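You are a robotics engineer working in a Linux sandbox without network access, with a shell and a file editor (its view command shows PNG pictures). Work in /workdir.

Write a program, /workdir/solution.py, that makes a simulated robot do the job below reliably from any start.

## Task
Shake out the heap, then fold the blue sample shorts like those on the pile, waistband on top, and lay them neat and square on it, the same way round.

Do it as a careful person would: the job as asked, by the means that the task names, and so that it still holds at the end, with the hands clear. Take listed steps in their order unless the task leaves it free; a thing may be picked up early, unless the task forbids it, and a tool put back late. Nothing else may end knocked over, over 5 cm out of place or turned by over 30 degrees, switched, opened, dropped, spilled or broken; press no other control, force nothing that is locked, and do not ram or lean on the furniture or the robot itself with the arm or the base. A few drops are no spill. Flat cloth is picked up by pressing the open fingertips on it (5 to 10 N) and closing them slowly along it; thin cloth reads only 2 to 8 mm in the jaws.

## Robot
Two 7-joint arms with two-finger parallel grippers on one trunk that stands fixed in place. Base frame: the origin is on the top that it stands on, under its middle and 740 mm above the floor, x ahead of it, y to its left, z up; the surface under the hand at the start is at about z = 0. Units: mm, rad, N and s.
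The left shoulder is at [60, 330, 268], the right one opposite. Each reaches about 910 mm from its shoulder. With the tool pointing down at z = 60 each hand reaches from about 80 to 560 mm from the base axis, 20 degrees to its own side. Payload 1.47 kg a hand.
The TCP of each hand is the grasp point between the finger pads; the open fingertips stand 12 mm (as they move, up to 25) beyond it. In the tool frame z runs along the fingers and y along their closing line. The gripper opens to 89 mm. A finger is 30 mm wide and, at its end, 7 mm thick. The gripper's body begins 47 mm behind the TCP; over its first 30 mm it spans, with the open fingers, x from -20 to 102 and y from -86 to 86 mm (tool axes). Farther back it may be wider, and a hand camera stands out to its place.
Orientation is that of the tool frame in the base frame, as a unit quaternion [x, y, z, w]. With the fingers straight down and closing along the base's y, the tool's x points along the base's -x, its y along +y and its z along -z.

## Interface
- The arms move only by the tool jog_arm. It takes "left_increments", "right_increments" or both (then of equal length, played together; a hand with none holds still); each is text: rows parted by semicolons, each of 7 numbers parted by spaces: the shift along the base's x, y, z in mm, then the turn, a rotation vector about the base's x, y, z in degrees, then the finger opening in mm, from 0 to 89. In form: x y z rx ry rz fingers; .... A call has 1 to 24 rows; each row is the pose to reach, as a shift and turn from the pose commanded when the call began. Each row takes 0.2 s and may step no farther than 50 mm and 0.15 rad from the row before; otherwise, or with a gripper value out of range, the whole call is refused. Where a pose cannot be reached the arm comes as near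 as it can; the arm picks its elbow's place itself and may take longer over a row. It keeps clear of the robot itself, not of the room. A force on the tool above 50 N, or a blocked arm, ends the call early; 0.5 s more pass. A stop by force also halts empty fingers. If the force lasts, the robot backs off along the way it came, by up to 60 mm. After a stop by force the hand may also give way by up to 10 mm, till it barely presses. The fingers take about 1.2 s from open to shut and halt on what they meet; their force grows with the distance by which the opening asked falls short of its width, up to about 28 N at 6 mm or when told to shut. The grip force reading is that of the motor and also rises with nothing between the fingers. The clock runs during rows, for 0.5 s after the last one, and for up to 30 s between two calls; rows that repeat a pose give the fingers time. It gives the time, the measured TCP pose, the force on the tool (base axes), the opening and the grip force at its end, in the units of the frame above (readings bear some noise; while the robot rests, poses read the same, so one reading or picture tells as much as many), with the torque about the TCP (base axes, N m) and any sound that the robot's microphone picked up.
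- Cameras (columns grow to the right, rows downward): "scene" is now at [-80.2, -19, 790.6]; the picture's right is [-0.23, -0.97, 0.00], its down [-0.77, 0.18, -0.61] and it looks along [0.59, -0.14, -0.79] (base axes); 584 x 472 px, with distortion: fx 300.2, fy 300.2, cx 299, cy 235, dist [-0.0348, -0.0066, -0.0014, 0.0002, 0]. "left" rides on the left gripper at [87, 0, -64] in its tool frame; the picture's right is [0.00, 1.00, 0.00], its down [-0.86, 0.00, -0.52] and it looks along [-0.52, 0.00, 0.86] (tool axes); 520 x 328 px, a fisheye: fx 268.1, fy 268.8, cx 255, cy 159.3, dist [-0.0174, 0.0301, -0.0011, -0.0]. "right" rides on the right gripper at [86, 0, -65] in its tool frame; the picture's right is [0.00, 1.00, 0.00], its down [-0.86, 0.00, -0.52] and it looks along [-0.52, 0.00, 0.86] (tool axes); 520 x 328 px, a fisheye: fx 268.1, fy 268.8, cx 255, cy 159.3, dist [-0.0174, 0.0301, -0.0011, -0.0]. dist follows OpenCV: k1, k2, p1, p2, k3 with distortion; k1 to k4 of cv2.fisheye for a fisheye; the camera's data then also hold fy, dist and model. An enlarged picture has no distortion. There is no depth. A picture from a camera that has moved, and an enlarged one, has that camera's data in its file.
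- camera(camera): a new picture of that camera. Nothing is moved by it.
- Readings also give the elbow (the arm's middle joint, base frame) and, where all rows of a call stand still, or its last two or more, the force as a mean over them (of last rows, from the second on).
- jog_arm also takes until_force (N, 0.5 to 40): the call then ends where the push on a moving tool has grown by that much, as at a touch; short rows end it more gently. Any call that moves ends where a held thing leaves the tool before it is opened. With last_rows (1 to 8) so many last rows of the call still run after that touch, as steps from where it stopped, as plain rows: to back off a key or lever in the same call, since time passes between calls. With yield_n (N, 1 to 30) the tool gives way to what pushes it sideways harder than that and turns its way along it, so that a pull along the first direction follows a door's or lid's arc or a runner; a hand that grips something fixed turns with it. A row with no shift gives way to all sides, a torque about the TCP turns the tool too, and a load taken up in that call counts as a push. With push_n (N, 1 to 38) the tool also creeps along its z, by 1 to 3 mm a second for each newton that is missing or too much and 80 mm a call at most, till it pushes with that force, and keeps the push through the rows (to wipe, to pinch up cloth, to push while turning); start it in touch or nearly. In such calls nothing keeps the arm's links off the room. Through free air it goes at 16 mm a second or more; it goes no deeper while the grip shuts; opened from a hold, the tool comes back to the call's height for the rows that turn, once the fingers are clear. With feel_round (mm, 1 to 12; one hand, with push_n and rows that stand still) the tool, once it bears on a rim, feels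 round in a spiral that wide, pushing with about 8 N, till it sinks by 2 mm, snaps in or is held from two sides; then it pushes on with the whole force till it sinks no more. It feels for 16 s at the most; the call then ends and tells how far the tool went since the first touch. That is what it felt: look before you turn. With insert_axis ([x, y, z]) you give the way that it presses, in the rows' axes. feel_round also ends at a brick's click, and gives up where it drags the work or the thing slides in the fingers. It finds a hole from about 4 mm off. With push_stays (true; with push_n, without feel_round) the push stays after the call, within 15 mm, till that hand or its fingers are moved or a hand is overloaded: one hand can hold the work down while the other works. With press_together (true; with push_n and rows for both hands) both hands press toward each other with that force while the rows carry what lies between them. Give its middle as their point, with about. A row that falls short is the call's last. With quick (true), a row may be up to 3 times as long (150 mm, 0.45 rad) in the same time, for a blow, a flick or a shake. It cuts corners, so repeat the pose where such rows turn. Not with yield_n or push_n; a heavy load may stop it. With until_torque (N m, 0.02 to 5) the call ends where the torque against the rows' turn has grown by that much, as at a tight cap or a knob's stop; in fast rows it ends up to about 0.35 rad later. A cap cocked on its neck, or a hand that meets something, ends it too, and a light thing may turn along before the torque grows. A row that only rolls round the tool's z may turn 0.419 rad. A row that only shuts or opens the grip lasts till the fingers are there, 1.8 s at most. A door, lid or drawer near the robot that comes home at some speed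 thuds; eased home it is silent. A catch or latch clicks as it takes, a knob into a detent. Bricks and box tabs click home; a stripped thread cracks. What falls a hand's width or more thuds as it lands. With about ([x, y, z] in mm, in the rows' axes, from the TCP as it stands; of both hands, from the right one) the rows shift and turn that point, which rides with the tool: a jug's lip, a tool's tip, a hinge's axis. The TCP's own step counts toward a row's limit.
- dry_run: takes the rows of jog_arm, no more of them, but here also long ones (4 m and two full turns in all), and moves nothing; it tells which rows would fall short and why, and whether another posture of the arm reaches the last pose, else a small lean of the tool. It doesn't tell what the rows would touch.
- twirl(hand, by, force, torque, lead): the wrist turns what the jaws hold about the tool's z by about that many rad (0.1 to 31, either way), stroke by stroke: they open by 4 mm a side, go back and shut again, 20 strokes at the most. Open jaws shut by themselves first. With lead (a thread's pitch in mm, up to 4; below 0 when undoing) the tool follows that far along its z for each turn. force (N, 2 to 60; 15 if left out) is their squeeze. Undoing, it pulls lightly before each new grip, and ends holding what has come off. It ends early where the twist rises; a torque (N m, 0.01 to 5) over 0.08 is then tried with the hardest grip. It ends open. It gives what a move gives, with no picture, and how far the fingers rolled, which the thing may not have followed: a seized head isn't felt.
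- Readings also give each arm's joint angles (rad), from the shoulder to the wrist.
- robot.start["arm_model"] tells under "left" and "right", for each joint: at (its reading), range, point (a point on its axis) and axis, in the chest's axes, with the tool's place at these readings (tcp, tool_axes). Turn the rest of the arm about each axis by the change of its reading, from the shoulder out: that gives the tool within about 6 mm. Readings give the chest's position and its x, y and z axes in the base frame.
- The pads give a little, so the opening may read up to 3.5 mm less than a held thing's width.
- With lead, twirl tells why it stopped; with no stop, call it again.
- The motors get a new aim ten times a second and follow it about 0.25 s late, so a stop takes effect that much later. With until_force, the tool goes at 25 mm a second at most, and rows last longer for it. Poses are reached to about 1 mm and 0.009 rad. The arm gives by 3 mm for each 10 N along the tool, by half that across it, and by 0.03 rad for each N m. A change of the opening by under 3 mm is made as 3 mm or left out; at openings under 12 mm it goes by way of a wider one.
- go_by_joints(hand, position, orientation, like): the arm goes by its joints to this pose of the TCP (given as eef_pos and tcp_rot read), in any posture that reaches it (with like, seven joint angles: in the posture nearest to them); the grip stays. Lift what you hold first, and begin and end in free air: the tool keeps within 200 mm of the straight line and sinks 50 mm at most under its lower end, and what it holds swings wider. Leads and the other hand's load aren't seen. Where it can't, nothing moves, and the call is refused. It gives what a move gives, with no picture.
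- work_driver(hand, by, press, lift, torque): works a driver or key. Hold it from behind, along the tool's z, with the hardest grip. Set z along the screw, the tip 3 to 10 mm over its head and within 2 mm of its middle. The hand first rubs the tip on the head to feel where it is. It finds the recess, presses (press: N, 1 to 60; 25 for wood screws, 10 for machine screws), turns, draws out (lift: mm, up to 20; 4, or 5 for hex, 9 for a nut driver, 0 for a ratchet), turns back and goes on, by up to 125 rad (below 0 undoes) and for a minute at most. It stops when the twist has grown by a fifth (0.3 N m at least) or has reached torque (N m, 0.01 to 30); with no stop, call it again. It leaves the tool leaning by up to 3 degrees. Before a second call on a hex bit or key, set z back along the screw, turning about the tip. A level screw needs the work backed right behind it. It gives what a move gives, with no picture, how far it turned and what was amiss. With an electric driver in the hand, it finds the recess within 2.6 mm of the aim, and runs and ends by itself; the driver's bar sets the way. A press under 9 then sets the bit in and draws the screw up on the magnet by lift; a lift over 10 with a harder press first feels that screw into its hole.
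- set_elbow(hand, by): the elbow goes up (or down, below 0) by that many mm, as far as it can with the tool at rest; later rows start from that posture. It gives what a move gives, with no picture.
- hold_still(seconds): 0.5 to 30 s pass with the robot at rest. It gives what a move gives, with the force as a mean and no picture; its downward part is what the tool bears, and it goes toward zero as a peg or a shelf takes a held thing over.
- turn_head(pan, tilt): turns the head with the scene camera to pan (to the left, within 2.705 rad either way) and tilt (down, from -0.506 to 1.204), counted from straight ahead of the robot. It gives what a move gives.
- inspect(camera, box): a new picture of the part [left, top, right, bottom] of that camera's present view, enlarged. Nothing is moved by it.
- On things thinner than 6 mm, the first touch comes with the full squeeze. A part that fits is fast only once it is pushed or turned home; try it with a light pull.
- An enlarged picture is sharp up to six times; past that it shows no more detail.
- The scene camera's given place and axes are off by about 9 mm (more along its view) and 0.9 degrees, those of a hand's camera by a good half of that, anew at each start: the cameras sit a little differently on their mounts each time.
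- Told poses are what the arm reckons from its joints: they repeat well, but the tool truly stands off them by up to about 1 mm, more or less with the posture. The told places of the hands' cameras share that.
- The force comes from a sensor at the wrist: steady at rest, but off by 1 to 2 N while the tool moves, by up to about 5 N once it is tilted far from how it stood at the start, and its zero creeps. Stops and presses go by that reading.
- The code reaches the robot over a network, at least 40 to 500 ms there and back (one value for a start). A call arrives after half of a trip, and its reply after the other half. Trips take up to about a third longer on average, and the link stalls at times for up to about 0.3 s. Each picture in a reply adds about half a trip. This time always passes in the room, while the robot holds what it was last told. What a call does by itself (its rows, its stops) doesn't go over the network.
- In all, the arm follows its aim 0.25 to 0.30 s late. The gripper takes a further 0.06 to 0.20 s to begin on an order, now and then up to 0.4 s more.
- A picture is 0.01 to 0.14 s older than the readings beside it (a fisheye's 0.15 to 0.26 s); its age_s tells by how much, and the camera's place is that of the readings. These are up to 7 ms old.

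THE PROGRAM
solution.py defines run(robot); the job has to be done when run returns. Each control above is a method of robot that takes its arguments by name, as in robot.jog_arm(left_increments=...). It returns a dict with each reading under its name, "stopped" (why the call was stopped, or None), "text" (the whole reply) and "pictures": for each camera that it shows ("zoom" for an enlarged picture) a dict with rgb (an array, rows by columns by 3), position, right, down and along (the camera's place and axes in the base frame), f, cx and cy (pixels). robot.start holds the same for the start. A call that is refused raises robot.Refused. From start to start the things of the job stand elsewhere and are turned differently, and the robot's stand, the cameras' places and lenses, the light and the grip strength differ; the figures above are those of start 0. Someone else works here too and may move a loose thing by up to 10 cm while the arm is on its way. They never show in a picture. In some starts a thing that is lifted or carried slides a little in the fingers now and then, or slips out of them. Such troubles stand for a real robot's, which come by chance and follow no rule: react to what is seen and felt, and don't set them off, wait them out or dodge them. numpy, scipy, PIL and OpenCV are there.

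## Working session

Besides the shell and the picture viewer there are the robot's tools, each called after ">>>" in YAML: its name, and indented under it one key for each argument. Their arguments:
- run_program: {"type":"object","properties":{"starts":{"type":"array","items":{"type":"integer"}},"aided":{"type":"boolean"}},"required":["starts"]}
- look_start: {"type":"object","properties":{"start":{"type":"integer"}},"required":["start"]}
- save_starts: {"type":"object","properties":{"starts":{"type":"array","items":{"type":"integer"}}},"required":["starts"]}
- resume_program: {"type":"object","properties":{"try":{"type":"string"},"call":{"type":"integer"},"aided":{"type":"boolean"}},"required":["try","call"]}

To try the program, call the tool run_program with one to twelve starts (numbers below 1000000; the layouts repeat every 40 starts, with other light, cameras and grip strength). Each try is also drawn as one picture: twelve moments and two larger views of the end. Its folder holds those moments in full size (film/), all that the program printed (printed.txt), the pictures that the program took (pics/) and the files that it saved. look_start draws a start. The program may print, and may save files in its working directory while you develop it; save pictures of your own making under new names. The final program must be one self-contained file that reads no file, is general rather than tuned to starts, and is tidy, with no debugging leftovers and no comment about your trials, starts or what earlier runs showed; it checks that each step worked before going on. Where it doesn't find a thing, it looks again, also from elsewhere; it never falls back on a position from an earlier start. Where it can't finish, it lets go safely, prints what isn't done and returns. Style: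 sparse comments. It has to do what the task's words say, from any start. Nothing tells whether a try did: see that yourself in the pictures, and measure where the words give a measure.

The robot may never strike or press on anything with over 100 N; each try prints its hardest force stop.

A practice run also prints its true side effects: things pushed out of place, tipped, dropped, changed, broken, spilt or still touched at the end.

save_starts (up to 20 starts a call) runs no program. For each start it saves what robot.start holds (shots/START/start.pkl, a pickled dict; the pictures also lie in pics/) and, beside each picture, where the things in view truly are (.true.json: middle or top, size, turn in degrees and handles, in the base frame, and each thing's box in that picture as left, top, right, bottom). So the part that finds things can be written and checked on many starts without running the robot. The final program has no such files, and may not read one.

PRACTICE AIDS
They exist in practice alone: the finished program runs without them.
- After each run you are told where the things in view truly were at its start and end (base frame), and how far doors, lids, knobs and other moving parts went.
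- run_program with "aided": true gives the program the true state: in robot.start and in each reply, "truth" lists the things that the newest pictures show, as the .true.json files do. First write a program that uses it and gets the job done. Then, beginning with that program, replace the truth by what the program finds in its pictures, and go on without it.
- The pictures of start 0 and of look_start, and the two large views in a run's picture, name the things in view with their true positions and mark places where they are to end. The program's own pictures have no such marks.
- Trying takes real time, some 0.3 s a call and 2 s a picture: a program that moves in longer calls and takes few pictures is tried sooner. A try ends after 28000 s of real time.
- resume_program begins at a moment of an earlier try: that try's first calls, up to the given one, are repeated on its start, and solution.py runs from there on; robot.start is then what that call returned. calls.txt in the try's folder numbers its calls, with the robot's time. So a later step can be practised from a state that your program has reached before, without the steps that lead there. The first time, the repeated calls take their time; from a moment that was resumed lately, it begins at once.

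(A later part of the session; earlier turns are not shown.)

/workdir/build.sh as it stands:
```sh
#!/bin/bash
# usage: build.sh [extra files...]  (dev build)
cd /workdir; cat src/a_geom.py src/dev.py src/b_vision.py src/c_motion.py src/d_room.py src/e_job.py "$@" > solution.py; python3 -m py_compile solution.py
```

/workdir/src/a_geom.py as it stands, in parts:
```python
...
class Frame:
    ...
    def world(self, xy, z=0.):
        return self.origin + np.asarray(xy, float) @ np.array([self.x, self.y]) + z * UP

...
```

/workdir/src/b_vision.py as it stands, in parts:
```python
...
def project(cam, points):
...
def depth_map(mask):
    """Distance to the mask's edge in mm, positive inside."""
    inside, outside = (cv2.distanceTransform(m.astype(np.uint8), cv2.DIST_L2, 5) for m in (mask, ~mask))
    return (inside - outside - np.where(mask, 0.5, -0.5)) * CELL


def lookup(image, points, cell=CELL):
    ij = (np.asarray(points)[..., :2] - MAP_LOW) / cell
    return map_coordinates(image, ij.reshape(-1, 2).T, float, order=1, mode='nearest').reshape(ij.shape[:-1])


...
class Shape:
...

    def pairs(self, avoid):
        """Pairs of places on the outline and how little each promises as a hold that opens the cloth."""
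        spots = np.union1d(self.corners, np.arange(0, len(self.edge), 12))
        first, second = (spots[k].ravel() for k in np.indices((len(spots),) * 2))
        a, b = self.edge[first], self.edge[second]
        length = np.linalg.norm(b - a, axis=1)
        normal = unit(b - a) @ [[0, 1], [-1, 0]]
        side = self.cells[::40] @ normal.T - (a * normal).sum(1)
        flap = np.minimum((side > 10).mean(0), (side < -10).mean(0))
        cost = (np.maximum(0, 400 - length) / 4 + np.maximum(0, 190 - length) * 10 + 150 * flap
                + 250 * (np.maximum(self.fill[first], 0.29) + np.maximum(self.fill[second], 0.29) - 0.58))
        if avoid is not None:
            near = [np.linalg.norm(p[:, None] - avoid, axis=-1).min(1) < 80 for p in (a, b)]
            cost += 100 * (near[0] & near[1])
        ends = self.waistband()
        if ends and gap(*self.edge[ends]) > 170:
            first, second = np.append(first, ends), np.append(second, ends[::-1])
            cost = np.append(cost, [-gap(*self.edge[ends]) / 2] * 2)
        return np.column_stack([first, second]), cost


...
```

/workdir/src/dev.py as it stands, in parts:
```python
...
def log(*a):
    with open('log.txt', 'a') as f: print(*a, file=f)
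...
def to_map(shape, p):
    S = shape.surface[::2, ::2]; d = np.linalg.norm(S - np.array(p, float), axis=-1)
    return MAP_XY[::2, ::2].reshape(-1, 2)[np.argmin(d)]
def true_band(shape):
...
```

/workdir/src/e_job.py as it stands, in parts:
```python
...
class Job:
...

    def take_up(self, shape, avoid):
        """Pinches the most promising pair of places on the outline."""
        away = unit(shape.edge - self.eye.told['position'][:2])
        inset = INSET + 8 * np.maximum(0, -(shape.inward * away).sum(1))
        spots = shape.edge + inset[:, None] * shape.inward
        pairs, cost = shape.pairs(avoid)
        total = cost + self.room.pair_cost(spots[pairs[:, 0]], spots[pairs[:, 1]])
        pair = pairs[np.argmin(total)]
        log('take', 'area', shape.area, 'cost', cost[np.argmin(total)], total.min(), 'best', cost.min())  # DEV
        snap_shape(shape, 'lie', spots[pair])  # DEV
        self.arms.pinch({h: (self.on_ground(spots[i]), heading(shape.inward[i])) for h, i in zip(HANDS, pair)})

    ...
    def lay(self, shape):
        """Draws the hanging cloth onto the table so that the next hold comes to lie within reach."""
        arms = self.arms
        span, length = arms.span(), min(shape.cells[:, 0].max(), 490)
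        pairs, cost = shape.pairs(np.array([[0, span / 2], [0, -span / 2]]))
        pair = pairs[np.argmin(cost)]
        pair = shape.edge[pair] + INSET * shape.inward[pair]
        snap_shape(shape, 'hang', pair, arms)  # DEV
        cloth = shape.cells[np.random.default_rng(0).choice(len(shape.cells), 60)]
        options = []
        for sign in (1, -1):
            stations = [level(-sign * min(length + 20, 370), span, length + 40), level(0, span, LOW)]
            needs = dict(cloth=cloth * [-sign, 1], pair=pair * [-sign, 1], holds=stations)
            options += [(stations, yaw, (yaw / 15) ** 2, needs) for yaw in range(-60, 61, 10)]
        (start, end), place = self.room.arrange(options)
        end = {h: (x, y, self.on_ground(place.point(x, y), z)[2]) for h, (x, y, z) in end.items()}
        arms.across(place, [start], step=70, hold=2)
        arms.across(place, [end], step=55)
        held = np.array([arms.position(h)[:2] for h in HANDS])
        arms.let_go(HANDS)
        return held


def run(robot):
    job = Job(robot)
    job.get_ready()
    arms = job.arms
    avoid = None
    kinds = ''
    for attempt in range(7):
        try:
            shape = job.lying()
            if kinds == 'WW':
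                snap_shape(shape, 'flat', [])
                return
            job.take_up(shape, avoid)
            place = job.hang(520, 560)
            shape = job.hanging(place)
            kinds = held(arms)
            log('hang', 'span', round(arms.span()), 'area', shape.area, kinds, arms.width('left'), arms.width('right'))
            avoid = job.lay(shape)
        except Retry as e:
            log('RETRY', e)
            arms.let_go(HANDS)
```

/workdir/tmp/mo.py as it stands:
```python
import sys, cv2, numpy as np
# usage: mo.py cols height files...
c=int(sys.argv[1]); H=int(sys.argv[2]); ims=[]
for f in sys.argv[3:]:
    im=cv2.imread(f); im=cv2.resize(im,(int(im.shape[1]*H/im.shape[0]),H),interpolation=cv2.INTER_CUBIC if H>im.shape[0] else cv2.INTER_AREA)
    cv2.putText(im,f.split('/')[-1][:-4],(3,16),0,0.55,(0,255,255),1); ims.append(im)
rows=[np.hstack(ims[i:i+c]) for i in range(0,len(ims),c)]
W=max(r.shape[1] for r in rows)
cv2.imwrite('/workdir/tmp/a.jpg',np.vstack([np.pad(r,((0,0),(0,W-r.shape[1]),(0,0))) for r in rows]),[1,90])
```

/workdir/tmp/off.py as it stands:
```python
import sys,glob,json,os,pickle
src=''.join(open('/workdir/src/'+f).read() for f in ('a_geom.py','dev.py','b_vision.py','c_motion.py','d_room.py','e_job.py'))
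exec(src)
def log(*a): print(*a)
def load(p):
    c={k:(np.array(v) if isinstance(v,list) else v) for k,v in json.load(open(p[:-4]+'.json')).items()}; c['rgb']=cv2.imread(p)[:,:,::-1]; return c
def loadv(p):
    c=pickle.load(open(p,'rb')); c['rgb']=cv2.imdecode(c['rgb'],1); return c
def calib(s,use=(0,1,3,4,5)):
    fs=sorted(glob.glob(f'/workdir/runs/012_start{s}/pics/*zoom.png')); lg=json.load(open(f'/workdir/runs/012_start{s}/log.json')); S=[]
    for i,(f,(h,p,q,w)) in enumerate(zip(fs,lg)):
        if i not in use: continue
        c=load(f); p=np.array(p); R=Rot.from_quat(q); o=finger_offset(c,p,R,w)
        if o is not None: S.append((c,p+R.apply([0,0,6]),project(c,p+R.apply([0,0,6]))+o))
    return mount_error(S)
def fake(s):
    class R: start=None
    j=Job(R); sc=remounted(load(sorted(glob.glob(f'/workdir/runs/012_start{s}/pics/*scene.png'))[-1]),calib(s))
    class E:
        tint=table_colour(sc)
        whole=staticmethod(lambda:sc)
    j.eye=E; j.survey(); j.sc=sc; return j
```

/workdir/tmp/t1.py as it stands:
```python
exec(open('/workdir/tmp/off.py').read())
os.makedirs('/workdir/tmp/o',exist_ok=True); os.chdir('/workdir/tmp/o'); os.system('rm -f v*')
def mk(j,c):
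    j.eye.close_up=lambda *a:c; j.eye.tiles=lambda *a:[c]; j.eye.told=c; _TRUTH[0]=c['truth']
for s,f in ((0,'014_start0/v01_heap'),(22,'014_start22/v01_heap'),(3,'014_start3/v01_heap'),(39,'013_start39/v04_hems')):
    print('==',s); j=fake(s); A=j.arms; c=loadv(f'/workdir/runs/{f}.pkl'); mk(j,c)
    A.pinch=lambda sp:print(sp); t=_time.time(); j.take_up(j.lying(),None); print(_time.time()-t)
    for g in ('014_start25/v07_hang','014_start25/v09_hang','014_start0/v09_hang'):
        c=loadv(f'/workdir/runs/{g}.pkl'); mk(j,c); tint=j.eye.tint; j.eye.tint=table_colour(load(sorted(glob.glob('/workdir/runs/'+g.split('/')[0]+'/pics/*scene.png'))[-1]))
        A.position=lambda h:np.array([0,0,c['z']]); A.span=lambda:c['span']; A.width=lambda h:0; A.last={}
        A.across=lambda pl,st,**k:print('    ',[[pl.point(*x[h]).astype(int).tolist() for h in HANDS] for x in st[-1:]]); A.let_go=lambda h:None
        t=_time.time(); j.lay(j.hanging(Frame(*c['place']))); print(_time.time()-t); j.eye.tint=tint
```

View /workdir/start0/pics/000_scene.png

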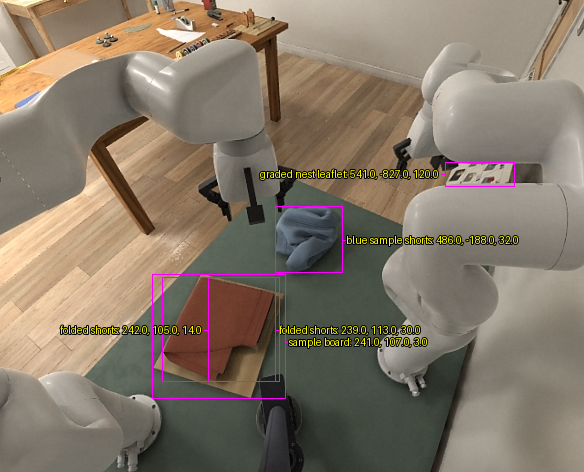

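```bash
cd /workdir; ls runs; ls runs/014_start25; ls shots | head -50; cat shots/0/pics/*scene*.true.json | head -80
```

```text
002_start1
004_start3
005_start0
005_start1
005_start2
006_start0
007_start0
008_start0
009_start1
009_start2
010_start0
011_start0
012_start0
012_start1
012_start11
012_start13
012_start2
012_start22
012_start27
012_start29
012_start3
012_start32
012_start35
012_start39
013_start0
013_start1
013_start13
013_start22
013_start3
013_start39
014_start0
014_start1
014_start13
014_start22
014_start25
014_start3
014_start39
014_start5
calls.txt
film
film.png
log.txt
pics
printed.txt
solution.py
v01_heap.jpg
v01_heap.pkl
v02_tip.jpg
v02_tip.pkl
v03_tip.jpg
v03_tip.pkl
v04_tip.jpg
v04_tip.pkl
v05_tip.jpg
v05_tip.pkl
v06_tip.jpg
v06_tip.pkl
v07_hang.jpg
v07_hang.pkl
v08_tip.jpg
v08_tip.pkl
v09_hang.jpg
v09_hang.pkl
v10_tip.jpg
v10_tip.pkl
v11_heap.jpg
v11_heap.pkl
0
1
10
11
12
13
14
15
16
17
18
19
2
20
21
22
23
24
25
26
27
28
29
3
30
31
32
33
34
35
36
37
38
39
4
5
6
7
8
9
{"time_s": 0.0, "things": [{"name": "blue sample shorts", "centre": [486.0, -188.0, 32.0], "corners": [[540.0, -95.0, 9.0], [365.0, -119.0, 14.0], [476.0, -296.0, 73.0], [583.0, -251.0, 6.0]], "top_z": 105.0, "own_corners": [[429.0, -188.0, 1.0], [538.0, -258.0, 2.0], [548.0, -199.0, 2.0], [459.0, -96.0, 1.0]], "lies_open": 0.23, "neck": [565.0, -115.0, 4.0], "box": [275, 206, 342, 272]}, {"name": "folded shorts", "centre": [239.0, 113.0, 30.0], "size": [259.0, 230.0, 16.0], "yaw": 153.0, "tilt": 0, "foot_top_z": [22.0, 38.0], "box": [162, 277, 275, 381]}, {"name": "folded shorts", "centre": [242.0, 105.0, 14.0], "size": [259.0, 230.0, 16.0], "yaw": 151.0, "tilt": 0, "foot_top_z": [6.0, 22.0], "box": [208, 277, 279, 381]}, {"name": "sample board", "centre": [241.0, 107.0, 3.0], "size":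 [280.0, 260.0, 6.0], "yaw": 152.0, "tilt": 0, "foot_top_z": [0.0, 6.0], "box": [152, 274, 285, 398]}, {"name": "graded nest leaflet", "centre": [541.0, -827.0, 120.0], "size": [380.0, 178.0, 239.0], "yaw": 135.0, "tilt": 0, "foot_top_z": [0.0, 239.0], "box": [445, 162, 514, 186]}]}
```

```bash
cd /workdir; ls runs/002_start1/pics runs/004_start3/pics | head -40; ls runs/014_start0 runs/013_start0; python3 tmp/mo.py 4 400 runs/014_start25/v07_hang.jpg runs/014_start25/v09_hang.jpg runs/014_start0/v09_hang.jpg runs/014_start25/v01_heap.jpg runs/013_start0/v0[1-4]*.jpg
```

```text
runs/002_start1/pics:
000_left.json
000_left.png
000_right.json
000_right.png
000_scene.json
000_scene.png

runs/004_start3/pics:
000_left.json
000_left.png
000_right.json
000_right.png
000_scene.json
000_scene.png
002_left.json
002_left.png
004_left.json
004_left.png
009_scene.json
009_scene.png
010_zoom.json
010_zoom.png
011_zoom.json
011_zoom.png
013_right.json
013_right.png
022_scene.json
022_scene.png
024_scene.json
024_scene.png
runs/013_start0:
calls.txt
film
film.png
log.txt
pics
printed.txt
solution.py
v01_heap.jpg
v01_heap.pkl
v02_tip.jpg
v02_tip.pkl
v03_tip.jpg
v03_tip.pkl
v04_hems.jpg
v04_hems.pkl

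runs/014_start0:
calls.txt
film
film.png
log.txt
pics
printed.txt
solution.py
v01_heap.jpg
v01_heap.pkl
v02_tip.jpg
v02_tip.pkl
v03_tip.jpg
v03_tip.pkl
v04_tip.jpg
v04_tip.pkl
v05_tip.jpg
v05_tip.pkl
v06_tip.jpg
v06_tip.pkl
v07_heap.jpg
v07_heap.pkl
v08_tip.jpg
v08_tip.pkl
v09_hang.jpg
v09_hang.pkl
```

View /workdir/tmp/a.jpg

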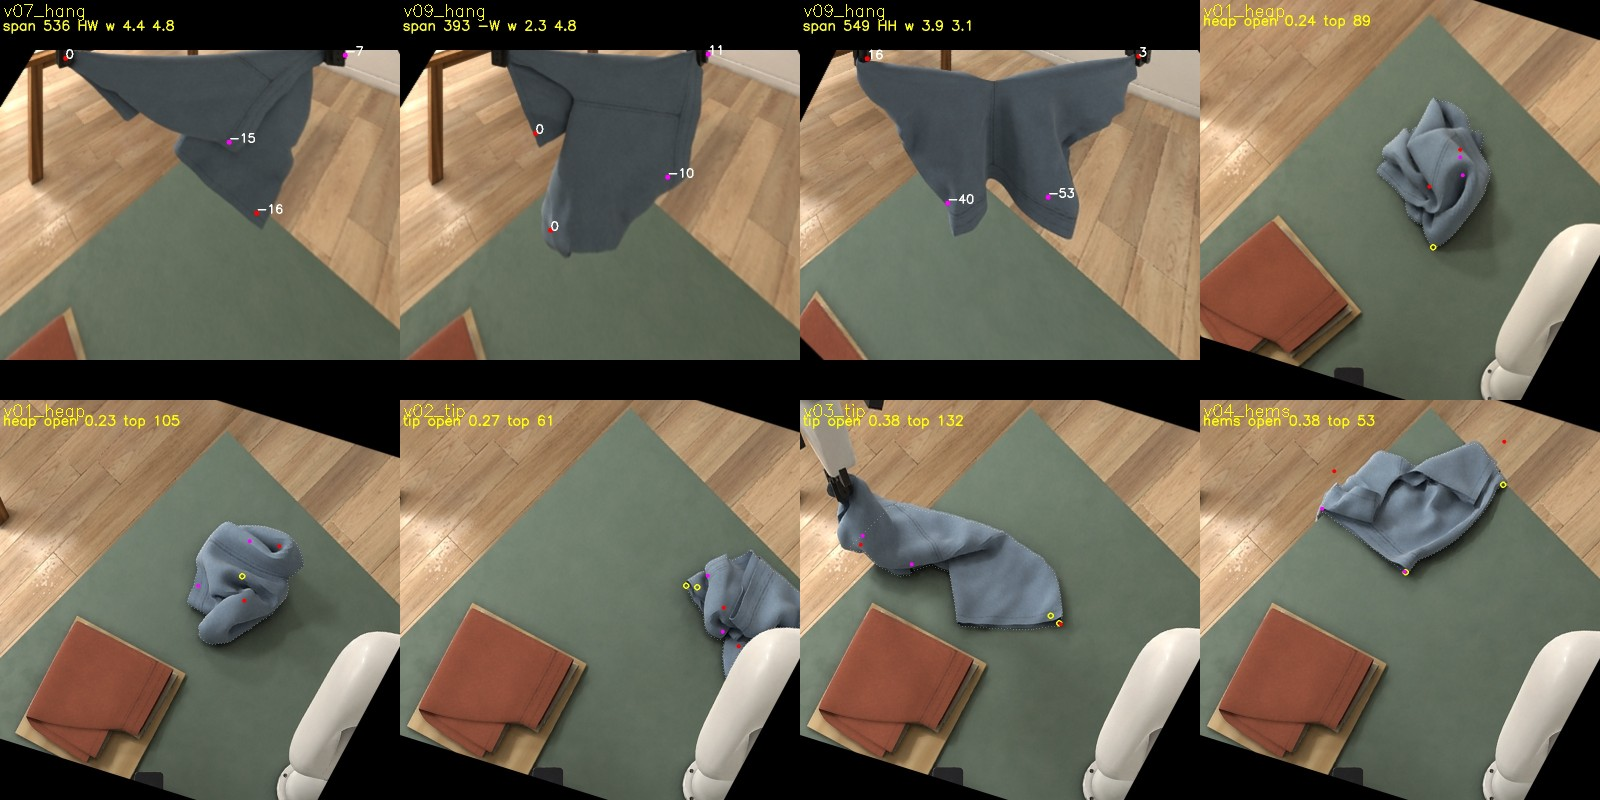

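```bash
cd /workdir; python3 - <<'E'
import re
p='src/dev.py'; s=open(p).read()
s=s.replace("""    S = shape.surface[::2, ::2]; d = np.linalg.norm(S - np.array(p, float), axis=-1)
""","""    S = shape.surface[::2, ::2]; d = np.linalg.norm(project(shape.cam, S) - project(shape.cam, np.array(p, float)), axis=-1)
""")
open(p,'w').write(s)
p='src/b_vision.py'; s=open(p).read()
s=s.replace("""        cost = (np.maximum(0, 400 - length) / 4 + np.maximum(0, 190 - length) * 10 + 150 * flap
""","""        notch = np.maximum(0, -lookup(depth_map(self.mask), np.linspace(a, b, 9))).mean(0)
        cost = (np.maximum(0, 400 - length) / 4 + np.maximum(0, 190 - length) * 10 + 150 * flap + 2 * notch
""")
open(p,'w').write(s)
E
./build.sh; python3 tmp/t1.py 2>&1 | head -60; python3 tmp/mo.py 4 400 tmp/o/v0[1-8]*.jpg
```

```text
== 0
table [ 811. -159.    0.] 135.0 790.5453813665604 pile [237. 114.   0.] 151.6507783947933 1.364232748679258
take area 42992.0 cost 94.36724551004124 95.48699772797166 best 86.87882419087097
{'left': (array([ 388., -115.,    0.]), -66.20344906870143), 'right': (array([ 538., -303.,    0.]), 75.1032105212045)}
0.3427741527557373
arrange 21 [{' [ 310. -290.    0.] 30.0
     [[[496, 127, 394], [764, -337, 394]]]
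     [[[175, -57, 30], [444, -522, 30]]]
0.612903356552124
arrange 14 [{' [ 280. -200.    0.] 30.0
     [[[501, 155, 452], [698, -185, 452]]]
     [[[181, -29, 35], [378, -370, 30]]]
0.5872414112091064
arrange 15 [{' [ 535. -200.    0.] 0.0
     [[[165, 74, 412], [164, -474, 412]]]
     [[[535, 74, 30], [535, -474, 30]]]
0.5695581436157227
== 22
table [ 560. -388.    0.] 90.0 760.0 pile [314. 146.   0.] 103.5623455718337 1.8542857508091093
take area 42972.0 cost 67.2989598108128 67.44125666308466 best 67.2989598108128
{'left': (array([ 436., -110.,    0.]), -146.86054185544077), 'right': (array([ 352., -292.,    0.]), 51.18601930776041)}
0.2808246612548828
arrange 46 [{' [325. 100.   0.] -40.0
     [[[780, 67, 394], [436, -343, 394]]]
     [[[497, 305, 30], [152, -105, 30]]]
0.6078646183013916
arrange 50 [{' [205.  85.   0.] -10.0
     [[[603, 214, 452], [535, -173, 452]]]
     [[[239, 278, 49], [170, -108, 30]]]
0.5722475051879883
arrange 41 [{' [ 550. -155.    0.] 0.0
     [[[180, 119, 412], [179, -429, 412]]]
     [[[550, 119, 30], [550, -429, 30]]]
0.61655592918396
== 3
table [ 556. -388.    0.] 90.0 756.0 pile [303. 151.   0.] 81.07514266628925 2.1050729153592513
take area 38408.0 cost 92.36426329791615 115.9993878366783 best 82.87464458190297
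{'left': (array([298., -55.,   0.]), -103.62881015622472), 'right': (array([ 418., -209.,    0.]), 148.01873797534356)}
0.23132634162902832
arrange 80 [{' [325. 115.   0.] -40.0
     [[[780, 82, 394], [436, -328, 394]]]
     [[[497, 320, 30], [152, -90, 30]]]
0.603853702545166
arrange 47 [{' [550.  25.   0.] -10.0
     [[[219, 283, 452], [151, -104, 452]]]
     [[[584, 218, 30], [515, -168, 30]]]
0.5579657554626465
arrange 31 [{' [ 535. -170.    0.] 0.0
     [[[165, 104, 412], [164, -444, 412]]]
     [[[535, 104, 30], [535, -444, 30]]]
0.6179418563842773
== 39
table [ 809. -157.    0.] 135.0 789.1311678041873 pile [301.  83.   0.] 129.94114475352893 1.5030781268527715
take area 84764.0 cost 55.25751691459047 55.25751691459047 best -131.13733259449805
{'left': (array([529.,  32.,   0.]), -37.83899175479297), 'right': (array([ 428., -196.,    0.]), 8.137995174641373)}
0.24579954147338867
arrange 26 [{' [ 295. -290.    0.] 30.0
     [[[481, 127, 394], [749, -337, 394]]]
     [[[160, -57, 30], [429, -522, 30]]]
0.6380999088287354
```

View /workdir/tmp/a.jpg

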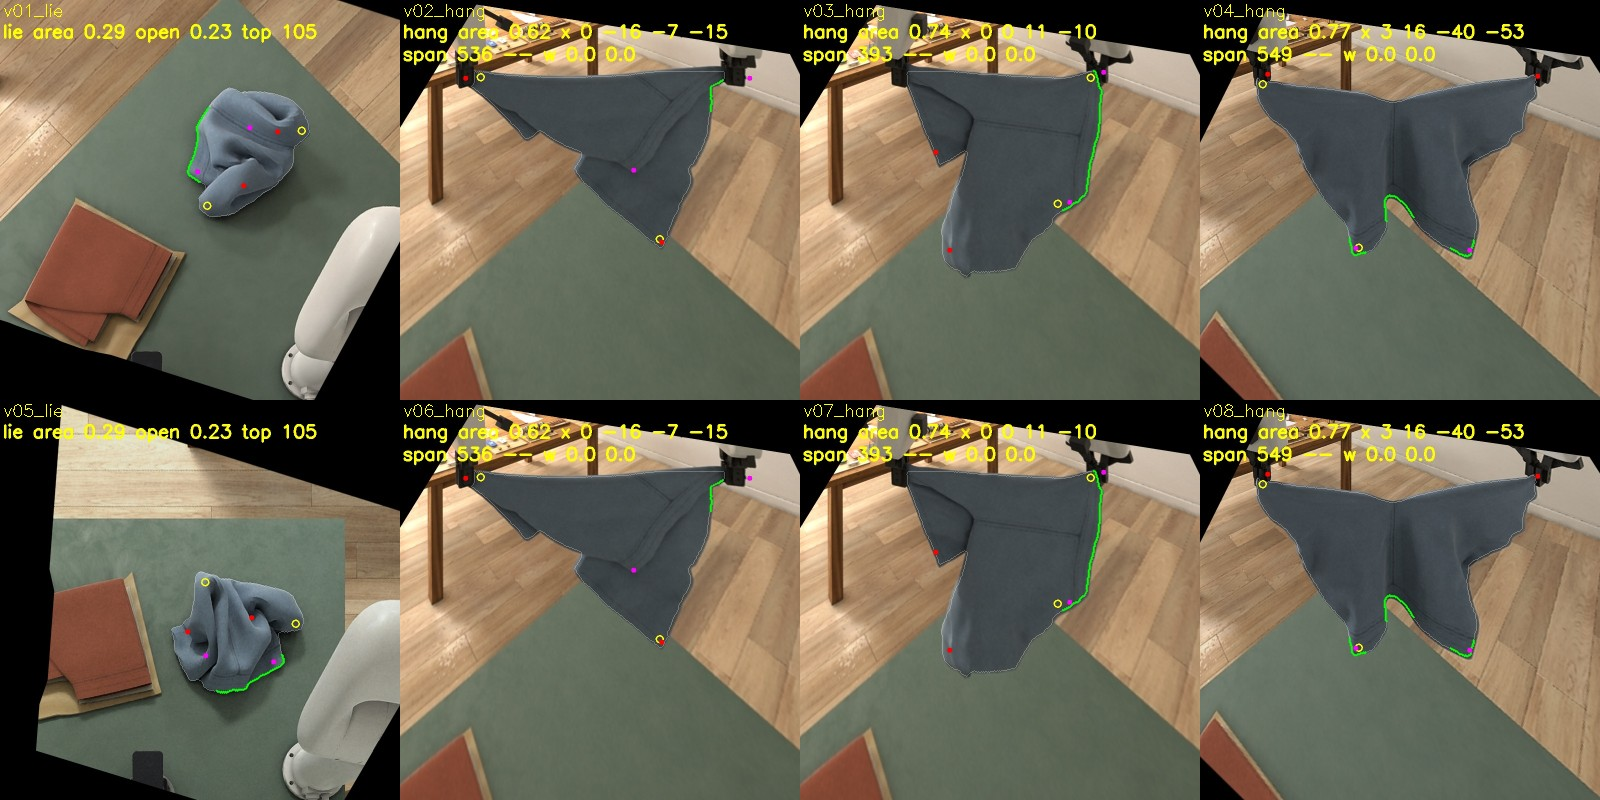

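```bash
cd /workdir; python3 - <<'E'
p='src/b_vision.py'; s=open(p).read()
s=s.replace("""cost = (np.maximum(0, 400 - length) / 4 + np.maximum(0, 190 - length) * 10 + 150 * flap + 2 * notch
""","""cost = (np.abs(390 - length) / 4 + np.maximum(0, 190 - length) * 10 + 150 * flap + 2 * notch
""")
s=s.replace("""    def pairs(self, avoid):""","""    def pairs(self, avoid=None, favour=None):""")
s=s.replace("""        if avoid is not None:
            near = [np.linalg.norm(p[:, None] - avoid, axis=-1).min(1) < 80 for p in (a, b)]
            cost += 100 * (near[0] & near[1])
""","""        for pair, surcharge in ((avoid, 100), (favour, -25)):
            if pair is not None:
                near = [np.linalg.norm(p[:, None] - pair, axis=-1).min(1) < 80 for p in (a, b)]
                cost += surcharge * (near[0] & near[1])
""")
open(p,'w').write(s)
p='src/e_job.py'; s=open(p).read()
s=s.replace("def take_up(self, shape, avoid):","def take_up(self, shape, avoid=None, favour=None):")
s=s.replace("pairs, cost = shape.pairs(avoid)\n","pairs, cost = shape.pairs(avoid, favour)\n")
s=s.replace("options += [(stations, yaw,","options += [((*stations, needs['pair']), yaw,")
s=s.replace("(start, end), place = self.room","(start, end, pair), place = self.room")
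s=s.replace("        return held\n","        return held, place.world(pair)[:, :2]\n")
s=s.replace("    avoid = None\n","    hints = ()\n").replace("job.take_up(shape, avoid)","job.take_up(shape, *hints)").replace("avoid = job.lay(shape)","hints = job.lay(shape)")
s=s.replace("            log('RETRY', e)\n","            log('RETRY', e)\n            hints = ()\n")
open(p,'w').write(s)
E
./build.sh; python3 tmp/t1.py 2>&1 | head -8; python3 tmp/mo.py 4 300 tmp/o/v0[1-4]*.jpg
```

```text
== 0
table [ 811. -159.    0.] 135.0 790.5453813665604 pile [237. 114.   0.] 151.6507783947933 1.364232748679258
take area 42992.0 cost 91.86724551004124 92.98699772797166 best 84.37882419087097
{'left': (array([ 388., -115.,    0.]), -66.20344906870143), 'right': (array([ 538., -303.,    0.]), 75.1032105212045)}
0.343491792678833
arrange 21 ({' [310.  40.   0.] 0.0
     [[[680, 308, 394], [680, -228, 394]]]
     [[[310, 308, 30], [310, -228, 30]]]
```

View /workdir/tmp/a.jpg

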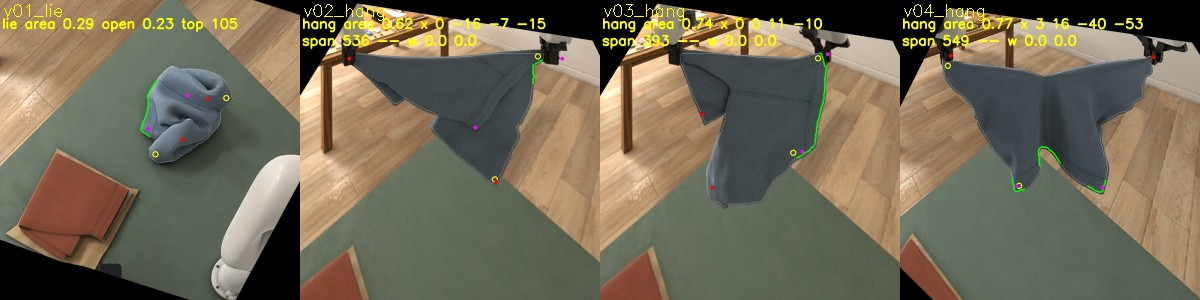

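>>> run_program:
  starts: [0,1,5,13,22,39,3,25]
  aided: true

```text
start 0: the program ran to its end; ended at 96 s after 63 calls; force stops 0; side effects: none; picture: runs/015_start0/film.png
truly, at the start (base frame, mm): blue sample shorts middle [486.0, -188.0, 32.0], its own corners (two of the hem, then the upper outer ends) [[429.0, -188.0, 1.0], [538.0, -258.0, 2.0], [548.0, -199.0, 2.0], [459.0, -96.0, 1.0]], the middle of its top edge [565.0, -115.0, 4.0], 23% lying open; folded shorts middle [239.0, 113.0, 30.0], turned 153.0 degrees; folded shorts middle [242.0, 105.0, 14.0], turned 151.0 degrees; sample board middle [241.0, 107.0, 3.0], turned 152.0 degrees; graded nest leaflet middle [541.0, -827.0, 120.0], turned 135.0 degrees
truly, at the end (base frame, mm): blue sample shorts middle [500.0, -126.0, 13.0], its own corners (two of the hem, then the upper outer ends) [[328.0, -23.0, 44.0], [414.0, -343.0, 10.0], [694.0, -219.0, 14.0], [599.0, 53.0, 11.0]], the middle of its top edge [638.0, -80.0, 3.0], 62% lying open

start 1: the program ran to its end; ended at 221 s after 116 calls; force stops 0; side effects: none; picture: runs/015_start1/film.png
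truly, at the start (base frame, mm): blue sample shorts middle [524.0, -144.0, 28.0], its own corners (two of the hem, then the upper outer ends) [[550.0, -163.0, 1.0], [476.0, -102.0, 1.0], [492.0, -101.0, 15.0], [528.0, -96.0, 1.0]], the middle of its top edge [455.0, -100.0, 41.0], 24% lying open; folded shorts middle [234.0, 145.0, 30.0], turned 150.0 degrees; folded shorts middle [236.0, 137.0, 14.0], turned 148.0 degrees; sample board middle [236.0, 139.0, 3.0], turned 149.0 degrees; graded nest leaflet middle [578.0, -790.0, 120.0], turned 135.0 degrees
truly, at the end (base frame, mm): blue sample shorts middle [571.0, -112.0, 13.0], its own corners (two of the hem, then the upper outer ends) [[420.0, -124.0, 2.0], [639.0, 123.0, -31.0], [568.0, -154.0, 1.0], [560.0, -336.0, 8.0]], the middle of its top edge [652.0, -256.0, 7.0], 54% lying open

start 5: the program ran to its end; ended at 229 s after 110 calls; force stops 0; side effects: none; picture: runs/015_start5/film.png
truly, at the start (base frame, mm): blue sample shorts middle [522.0, -134.0, 32.0], its own corners (two of the hem, then the upper outer ends) [[579.0, -134.0, 1.0], [469.0, -64.0, 2.0], [460.0, -123.0, 2.0], [548.0, -226.0, 1.0]], the middle of its top edge [443.0, -207.0, 4.0], 23% lying open; folded shorts middle [288.0, 97.0, 30.0], turned 146.0 degrees; folded shorts middle [290.0, 89.0, 14.0], turned 143.0 degrees; sample board middle [290.0, 90.0, 3.0], turned 145.0 degrees; graded nest leaflet middle [578.0, -791.0, 120.0], turned 135.0 degrees
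truly, at the end (base frame, mm): blue sample shorts middle [530.0, 15.0, 17.0], its own corners (two of the hem, then the upper outer ends) [[385.0, -98.0, 2.0], [383.0, 118.0, 41.0], [685.0, -47.0, 9.0], [608.0, -127.0, 5.0]], the middle of its top edge [546.0, -109.0, 19.0], 47% lying open

start 13: the program ran to its end; ended at 218 s after 129 calls; force stops 0; side effects: none; picture: runs/015_start13/film.png
truly, at the start (base frame, mm): blue sample shorts middle [319.0, -173.0, 28.0], its own corners (two of the hem, then the upper outer ends) [[323.0, -205.0, 1.0], [315.0, -109.0, 1.0], [326.0, -119.0, 15.0], [355.0, -142.0, 1.0]], the middle of its top edge [301.0, -93.0, 41.0], 24% lying open; folded shorts middle [325.0, 274.0, 30.0], turned 73.0 degrees; folded shorts middle [318.0, 270.0, 14.0], turned 70.0 degrees; sample board middle [319.0, 271.0, 3.0], turned 71.0 degrees
truly, at the end (base frame, mm): blue sample shorts middle [469.0, -33.0, 8.0], its own corners (two of the hem, then the upper outer ends) [[204.0, -98.0, 10.0], [512.0, 238.0, 5.0], [466.0, 0.0, 36.0], [525.0, -221.0, 18.0]], the middle of its top edge [467.0, -83.0, 7.0], 67% lying open; folded shorts middle [324.0, 275.0, 30.0], turned 72.0 degrees; folded shorts middle [317.0, 270.0, 14.0], turned 70.0 degrees; sample board middle [319.0, 271.0, 3.0], turned 71.0 degrees

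start 22: the program ran to its end; ended at 175 s after 89 calls; force stops 0; side effects: sample on the floor; picture: runs/015_start22/film.png
truly, at the start (base frame, mm): blue sample shorts middle [325.0, -163.0, 32.0], its own corners (two of the hem, then the upper outer ends) [[365.0, -204.0, 1.0], [337.0, -77.0, 2.0], [288.0, -112.0, 2.0], [278.0, -248.0, 1.0]], the middle of its top edge [217.0, -160.0, 4.0], 23% lying open; folded shorts middle [316.0, 148.0, 30.0], turned 105.0 degrees; folded shorts middle [312.0, 140.0, 14.0], turned 102.0 degrees; sample board middle [313.0, 142.0, 3.0], turned 104.0 degrees
truly, at the end (base frame, mm): blue sample shorts middle [417.0, -527.0, -723.0], its own corners (two of the hem, then the upper outer ends) [[415.0, -430.0, -694.0], [459.0, -781.0, -729.0], [293.0, -441.0, -730.0], [297.0, -468.0, -703.0]], the middle of its top edge [339.0, -460.0, -732.0], 36% lying open

start 39: the program ran to its end; ended at 85 s after 54 calls; force stops 0; side effects: none; picture: runs/015_start39/film.png
truly, at the start (base frame, mm): blue sample shorts middle [484.0, -177.0, 28.0], its own corners (two of the hem, then the upper outer ends) [[458.0, -157.0, 1.0], [532.0, -219.0, 1.0], [517.0, -219.0, 15.0], [480.0, -225.0, 1.0]], the middle of its top edge [553.0, -220.0, 41.0], 24% lying open; folded shorts middle [301.0, 83.0, 30.0], turned 131.0 degrees; folded shorts middle [301.0, 75.0, 14.0], turned 129.0 degrees; sample board middle [301.0, 77.0, 3.0], turned 130.0 degrees; graded nest leaflet middle [543.0, -826.0, 120.0], turned 135.0 degrees
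truly, at the end (base frame, mm): blue sample shorts middle [517.0, -138.0, 14.0], its own corners (two of the hem, then the upper outer ends) [[429.0, -355.0, 15.0], [312.0, -3.0, 45.0], [625.0, 29.0, 5.0], [696.0, -224.0, 2.0]], the middle of its top edge [654.0, -103.0, 3.0], 65% lying open

start 3: the program ran to its end; ended at 159 s after 73 calls; force stops 0; side effects: sample on the floor; picture: runs/015_start3/film.png
truly, at the start (base frame, mm): blue sample shorts middle [311.0, -177.0, 32.0], its own corners (two of the hem, then the upper outer ends) [[271.0, -136.0, 1.0], [299.0, -263.0, 2.0], [348.0, -228.0, 2.0], [358.0, -92.0, 1.0]], the middle of its top edge [419.0, -180.0, 4.0], 23% lying open; folded shorts middle [306.0, 154.0, 30.0], turned 82.0 degrees; folded shorts middle [299.0, 148.0, 14.0], turned 80.0 degrees; sample board middle [301.0, 149.0, 3.0], turned 81.0 degrees
truly, at the end (base frame, mm): blue sample shorts middle [353.0, -477.0, -678.0], its own corners (two of the hem, then the upper outer ends) [[401.0, -669.0, -738.0], [292.0, -338.0, -712.0], [281.0, -500.0, -734.0], [359.0, -637.0, -727.0]], the middle of its top edge [340.0, -563.0, -735.0], 29% lying open

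start 25: the program ran to its end; ended at 216 s after 129 calls; force stops 0; side effects: none; picture: runs/015_start25/film.png
truly, at the start (base frame, mm): blue sample shorts middle [484.0, -178.0, 28.0], its own corners (two of the hem, then the upper outer ends) [[457.0, -158.0, 1.0], [531.0, -220.0, 1.0], [516.0, -220.0, 15.0], [480.0, -225.0, 1.0]], the middle of its top edge [552.0, -221.0, 41.0], 24% lying open; folded shorts middle [217.0, 174.0, 30.0], turned 132.0 degrees; folded shorts middle [217.0, 166.0, 14.0], turned 129.0 degrees; graded nest leaflet middle [541.0, -827.0, 120.0], turned 135.0 degrees; sample board middle [217.0, 168.0, 3.0], turned 131.0 degrees
truly, at the end (base frame, mm): blue sample shorts middle [359.0, -153.0, 11.0], its own corners (two of the hem, then the upper outer ends) [[321.0, -410.0, 25.0], [550.0, -168.0, 31.0], [439.0, 30.0, 1.0], [234.0, -43.0, 6.0]], the middle of its top edge [282.0, 7.0, 3.0], 60% lying open
```

```bash
cd /workdir; for s in 0 1 5 13 22 39 3 25; do echo == $s; grep -E "^(hang|RETRY|take)" runs/015_start$s/log.txt | cut -c1-90; done; python3 tmp/mo.py 6 330 runs/015_start0/v*.jpg runs/015_start39/v*.jpg runs/015_start22/v*.jpg
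```

```text
== 0
take area 43196.0 cost 89.91235063746379 90.72219091316082 best 84.50496451711568
RETRY the cloth is not in the fingers
take area 43176.0 cost 62.97166146548976 64.83195063389803 best -91.28526715741155
hang span 297 area 74864.0 -- 5.1 1.6
take area 82780.0 cost -139.61733416735902 -139.61733416735902 best -139.61733416735902
hang span 272 area 147460.0 WW 3.9 2.3
== 1
take area 40924.0 cost 91.08304890490948 105.71946229281237 best 91.08304890490948
RETRY the cloth is not in the fingers
take area 39968.0 cost 81.25599121590409 99.60066677231885 best 81.25599121590409
RETRY the cloth is not in the fingers
take area 42700.0 cost 133.40695900376508 183.2000942703533 best 70.62000496330216
hang span 218 area 72232.0 -- 4.4 3.3
take area 85848.0 cost -148.73466307488647 -129.54177215086796 best -148.73466307488647
hang span 328 area 97412.0 -W 5.3 3.5
take area 103200.0 cost 14.959937615968464 68.424344833118 best 14.959937615968464
hang span 370 area 70548.0 -- 8.8 3.3
take area 95180.0 cost -131.13733259449805 -131.12630758851344 best -131.13733259449805
RETRY the cloth is not in the fingers
take area 54308.0 cost 27.924998301970643 38.14876439816521 best 27.924998301970643
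hang span 476 area 84792.0 HW 4.8 6.4
== 5
take area 43212.0 cost 103.90567611975084 114.43172721773036 best 86.40138495331712
hang span 388 area 73128.0 -W 2.8 5.9
take area 82688.0 cost 10.02773214772013 11.742503665897972 best 10.02773214772013
hang span 385 area 129764.0 HW 3.1 6.8
take area 103576.0 cost 27.145906629082518 27.296514971967696 best 27.145906629082518
RETRY the cloth is not in the fingers
take area 47836.0 cost 57.137137330406176 57.53942032849148 best 51.4168507948723
RETRY the cloth is not in the fingers
take area 48412.0 cost 64.94498711321621 97.06132490192945 best 26.199173929766204
RETRY the cloth is not in the fingers
take area 47140.0 cost 103.66761204346932 103.66761204346932 best 27.582075181967575
RETRY the cloth is not in the fingers
take area 47004.0 cost 39.412065844812695 39.412065844812695 best 39.412065844812695
hang span 329 area 80776.0 -- 3.7 5.9
== 13
take area 40764.0 cost 109.34649397853383 111.17950141235711 best 86.05477081851633
RETRY the cloth is not in the fingers
take area 55504.0 cost 54.610675957840954 67.41996355989622 best 54.610675957840954
hang span 397 area 103032.0 -- 2.3 2.3
take area 101504.0 cost 36.75541870409104 48.85239086734281 best 36.75541870409104
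RETRY the cloth is not in the fingers
take area 105160.0 cost 41.63226763478362 41.63226763478362 best 41.63226763478362
hang span 425 area 107796.0 -H 4.4 3.2
take area 85268.0 cost 16.048732599134034 16.048732599134034 best 16.048732599134034
RETRY the cloth is not in the fingers
take area 52396.0 cost 96.32436228366099 98.03625753856342 best 15.789722027450201
hang span 259 area 69948.0 -H 4.4 3.2
take area 98416.0 cost 24.924925277608068 30.561826080790212 best 11.156095862198836
hang span 352 area 94824.0 -W 4.0 4.4
== 22
take area 43028.0 cost 64.35628437718474 64.4737321264471 best 64.35628437718474
RETRY the cloth is not in the fingers
take area 43484.0 cost 56.75460016767201 56.75460016767201 best 56.75460016767201
RETRY the cloth is not in the fingers
take area 43636.0 cost 74.15982789710927 74.15982789710927 best 74.15982789710927
hang span 231 area 115240.0 -- 4.3 5.9
take area 53968.0 cost 48.3459106342345 59.35068011180998 best 48.3459106342345
RETRY the cloth is not in the fingers
take area 48136.0 cost 83.43490614299031 83.4471519414705 best 39.291521412645665
hang span 313 area 82316.0 W- 6.5 3.5
take area 119768.0 cost -121.29715577869086 -67.80590311982469 best -121.29715577869086
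RETRY the cloth is not in the fingers
RETRY the shorts are not in view
== 39
take area 41696.0 cost 86.8474273046235 110.30279569734822 best 71.15838662119148
hang span 378 area 88092.0 -- 4.0 4.4
take area 91964.0 cost -104.30723848324239 -85.72692826546826 best -104.30723848324239
hang span 248 area 127700.0 WW 3.3 2.0
== 3
take area 38456.0 cost 111.47923429368888 118.29500755008445 best 77.92007998616748
RETRY the cloth is not in the fingers
take area 54092.0 cost 16.664232676571732 45.723881167795696 best 16.664232676571732
hang span 369 area 88332.0 -- 2.4 5.2
take area 86840.0 cost -140.63072210580447 -140.63072210580447 best -140.63072210580447
RETRY the cloth is not in the fingers
take area 44444.0 cost 75.19707068354884 75.88867787672932 best 45.76394389591905
RETRY the cloth is not in the fingers
RETRY the shorts are not in view
RETRY the shorts are not in view
RETRY the shorts are not in view
== 25
take area 41876.0 cost 75.4319615194999 96.90527113620224 best 67.04225576514924
hang span 279 area 72308.0 -- 5.2 4.8
take area 97712.0 cost -93.47726996441435 -15.442279857110364 best -93.47726996441435
hang span 163 area 108260.0 W- 3.6 3.1
take area 91852.0 cost 58.26604127335689 58.26614126257298 best 23.713061663063296
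hang span 550 area 94212.0 HH 3.1 2.3
take area 107424.0 cost -7.0027412889971 -6.512827014759184 best -85.7962703152066
hang span 407 area 121432.0 WH 2.7 3.6
take area 95748.0 cost -132.67252918370102 -130.93229430063627 best -132.67252918370102
RETRY the cloth is not in the fingers
take area 96812.0 cost -145.52319402761884 -118.29942737961869 best -145.52319402761884
RETRY the cloth is not in the fingers
take area 96732.0 cost -146.5127980757995 -120.66804368081384 best -146.5127980757995
RETRY the cloth is not in the fingers
```

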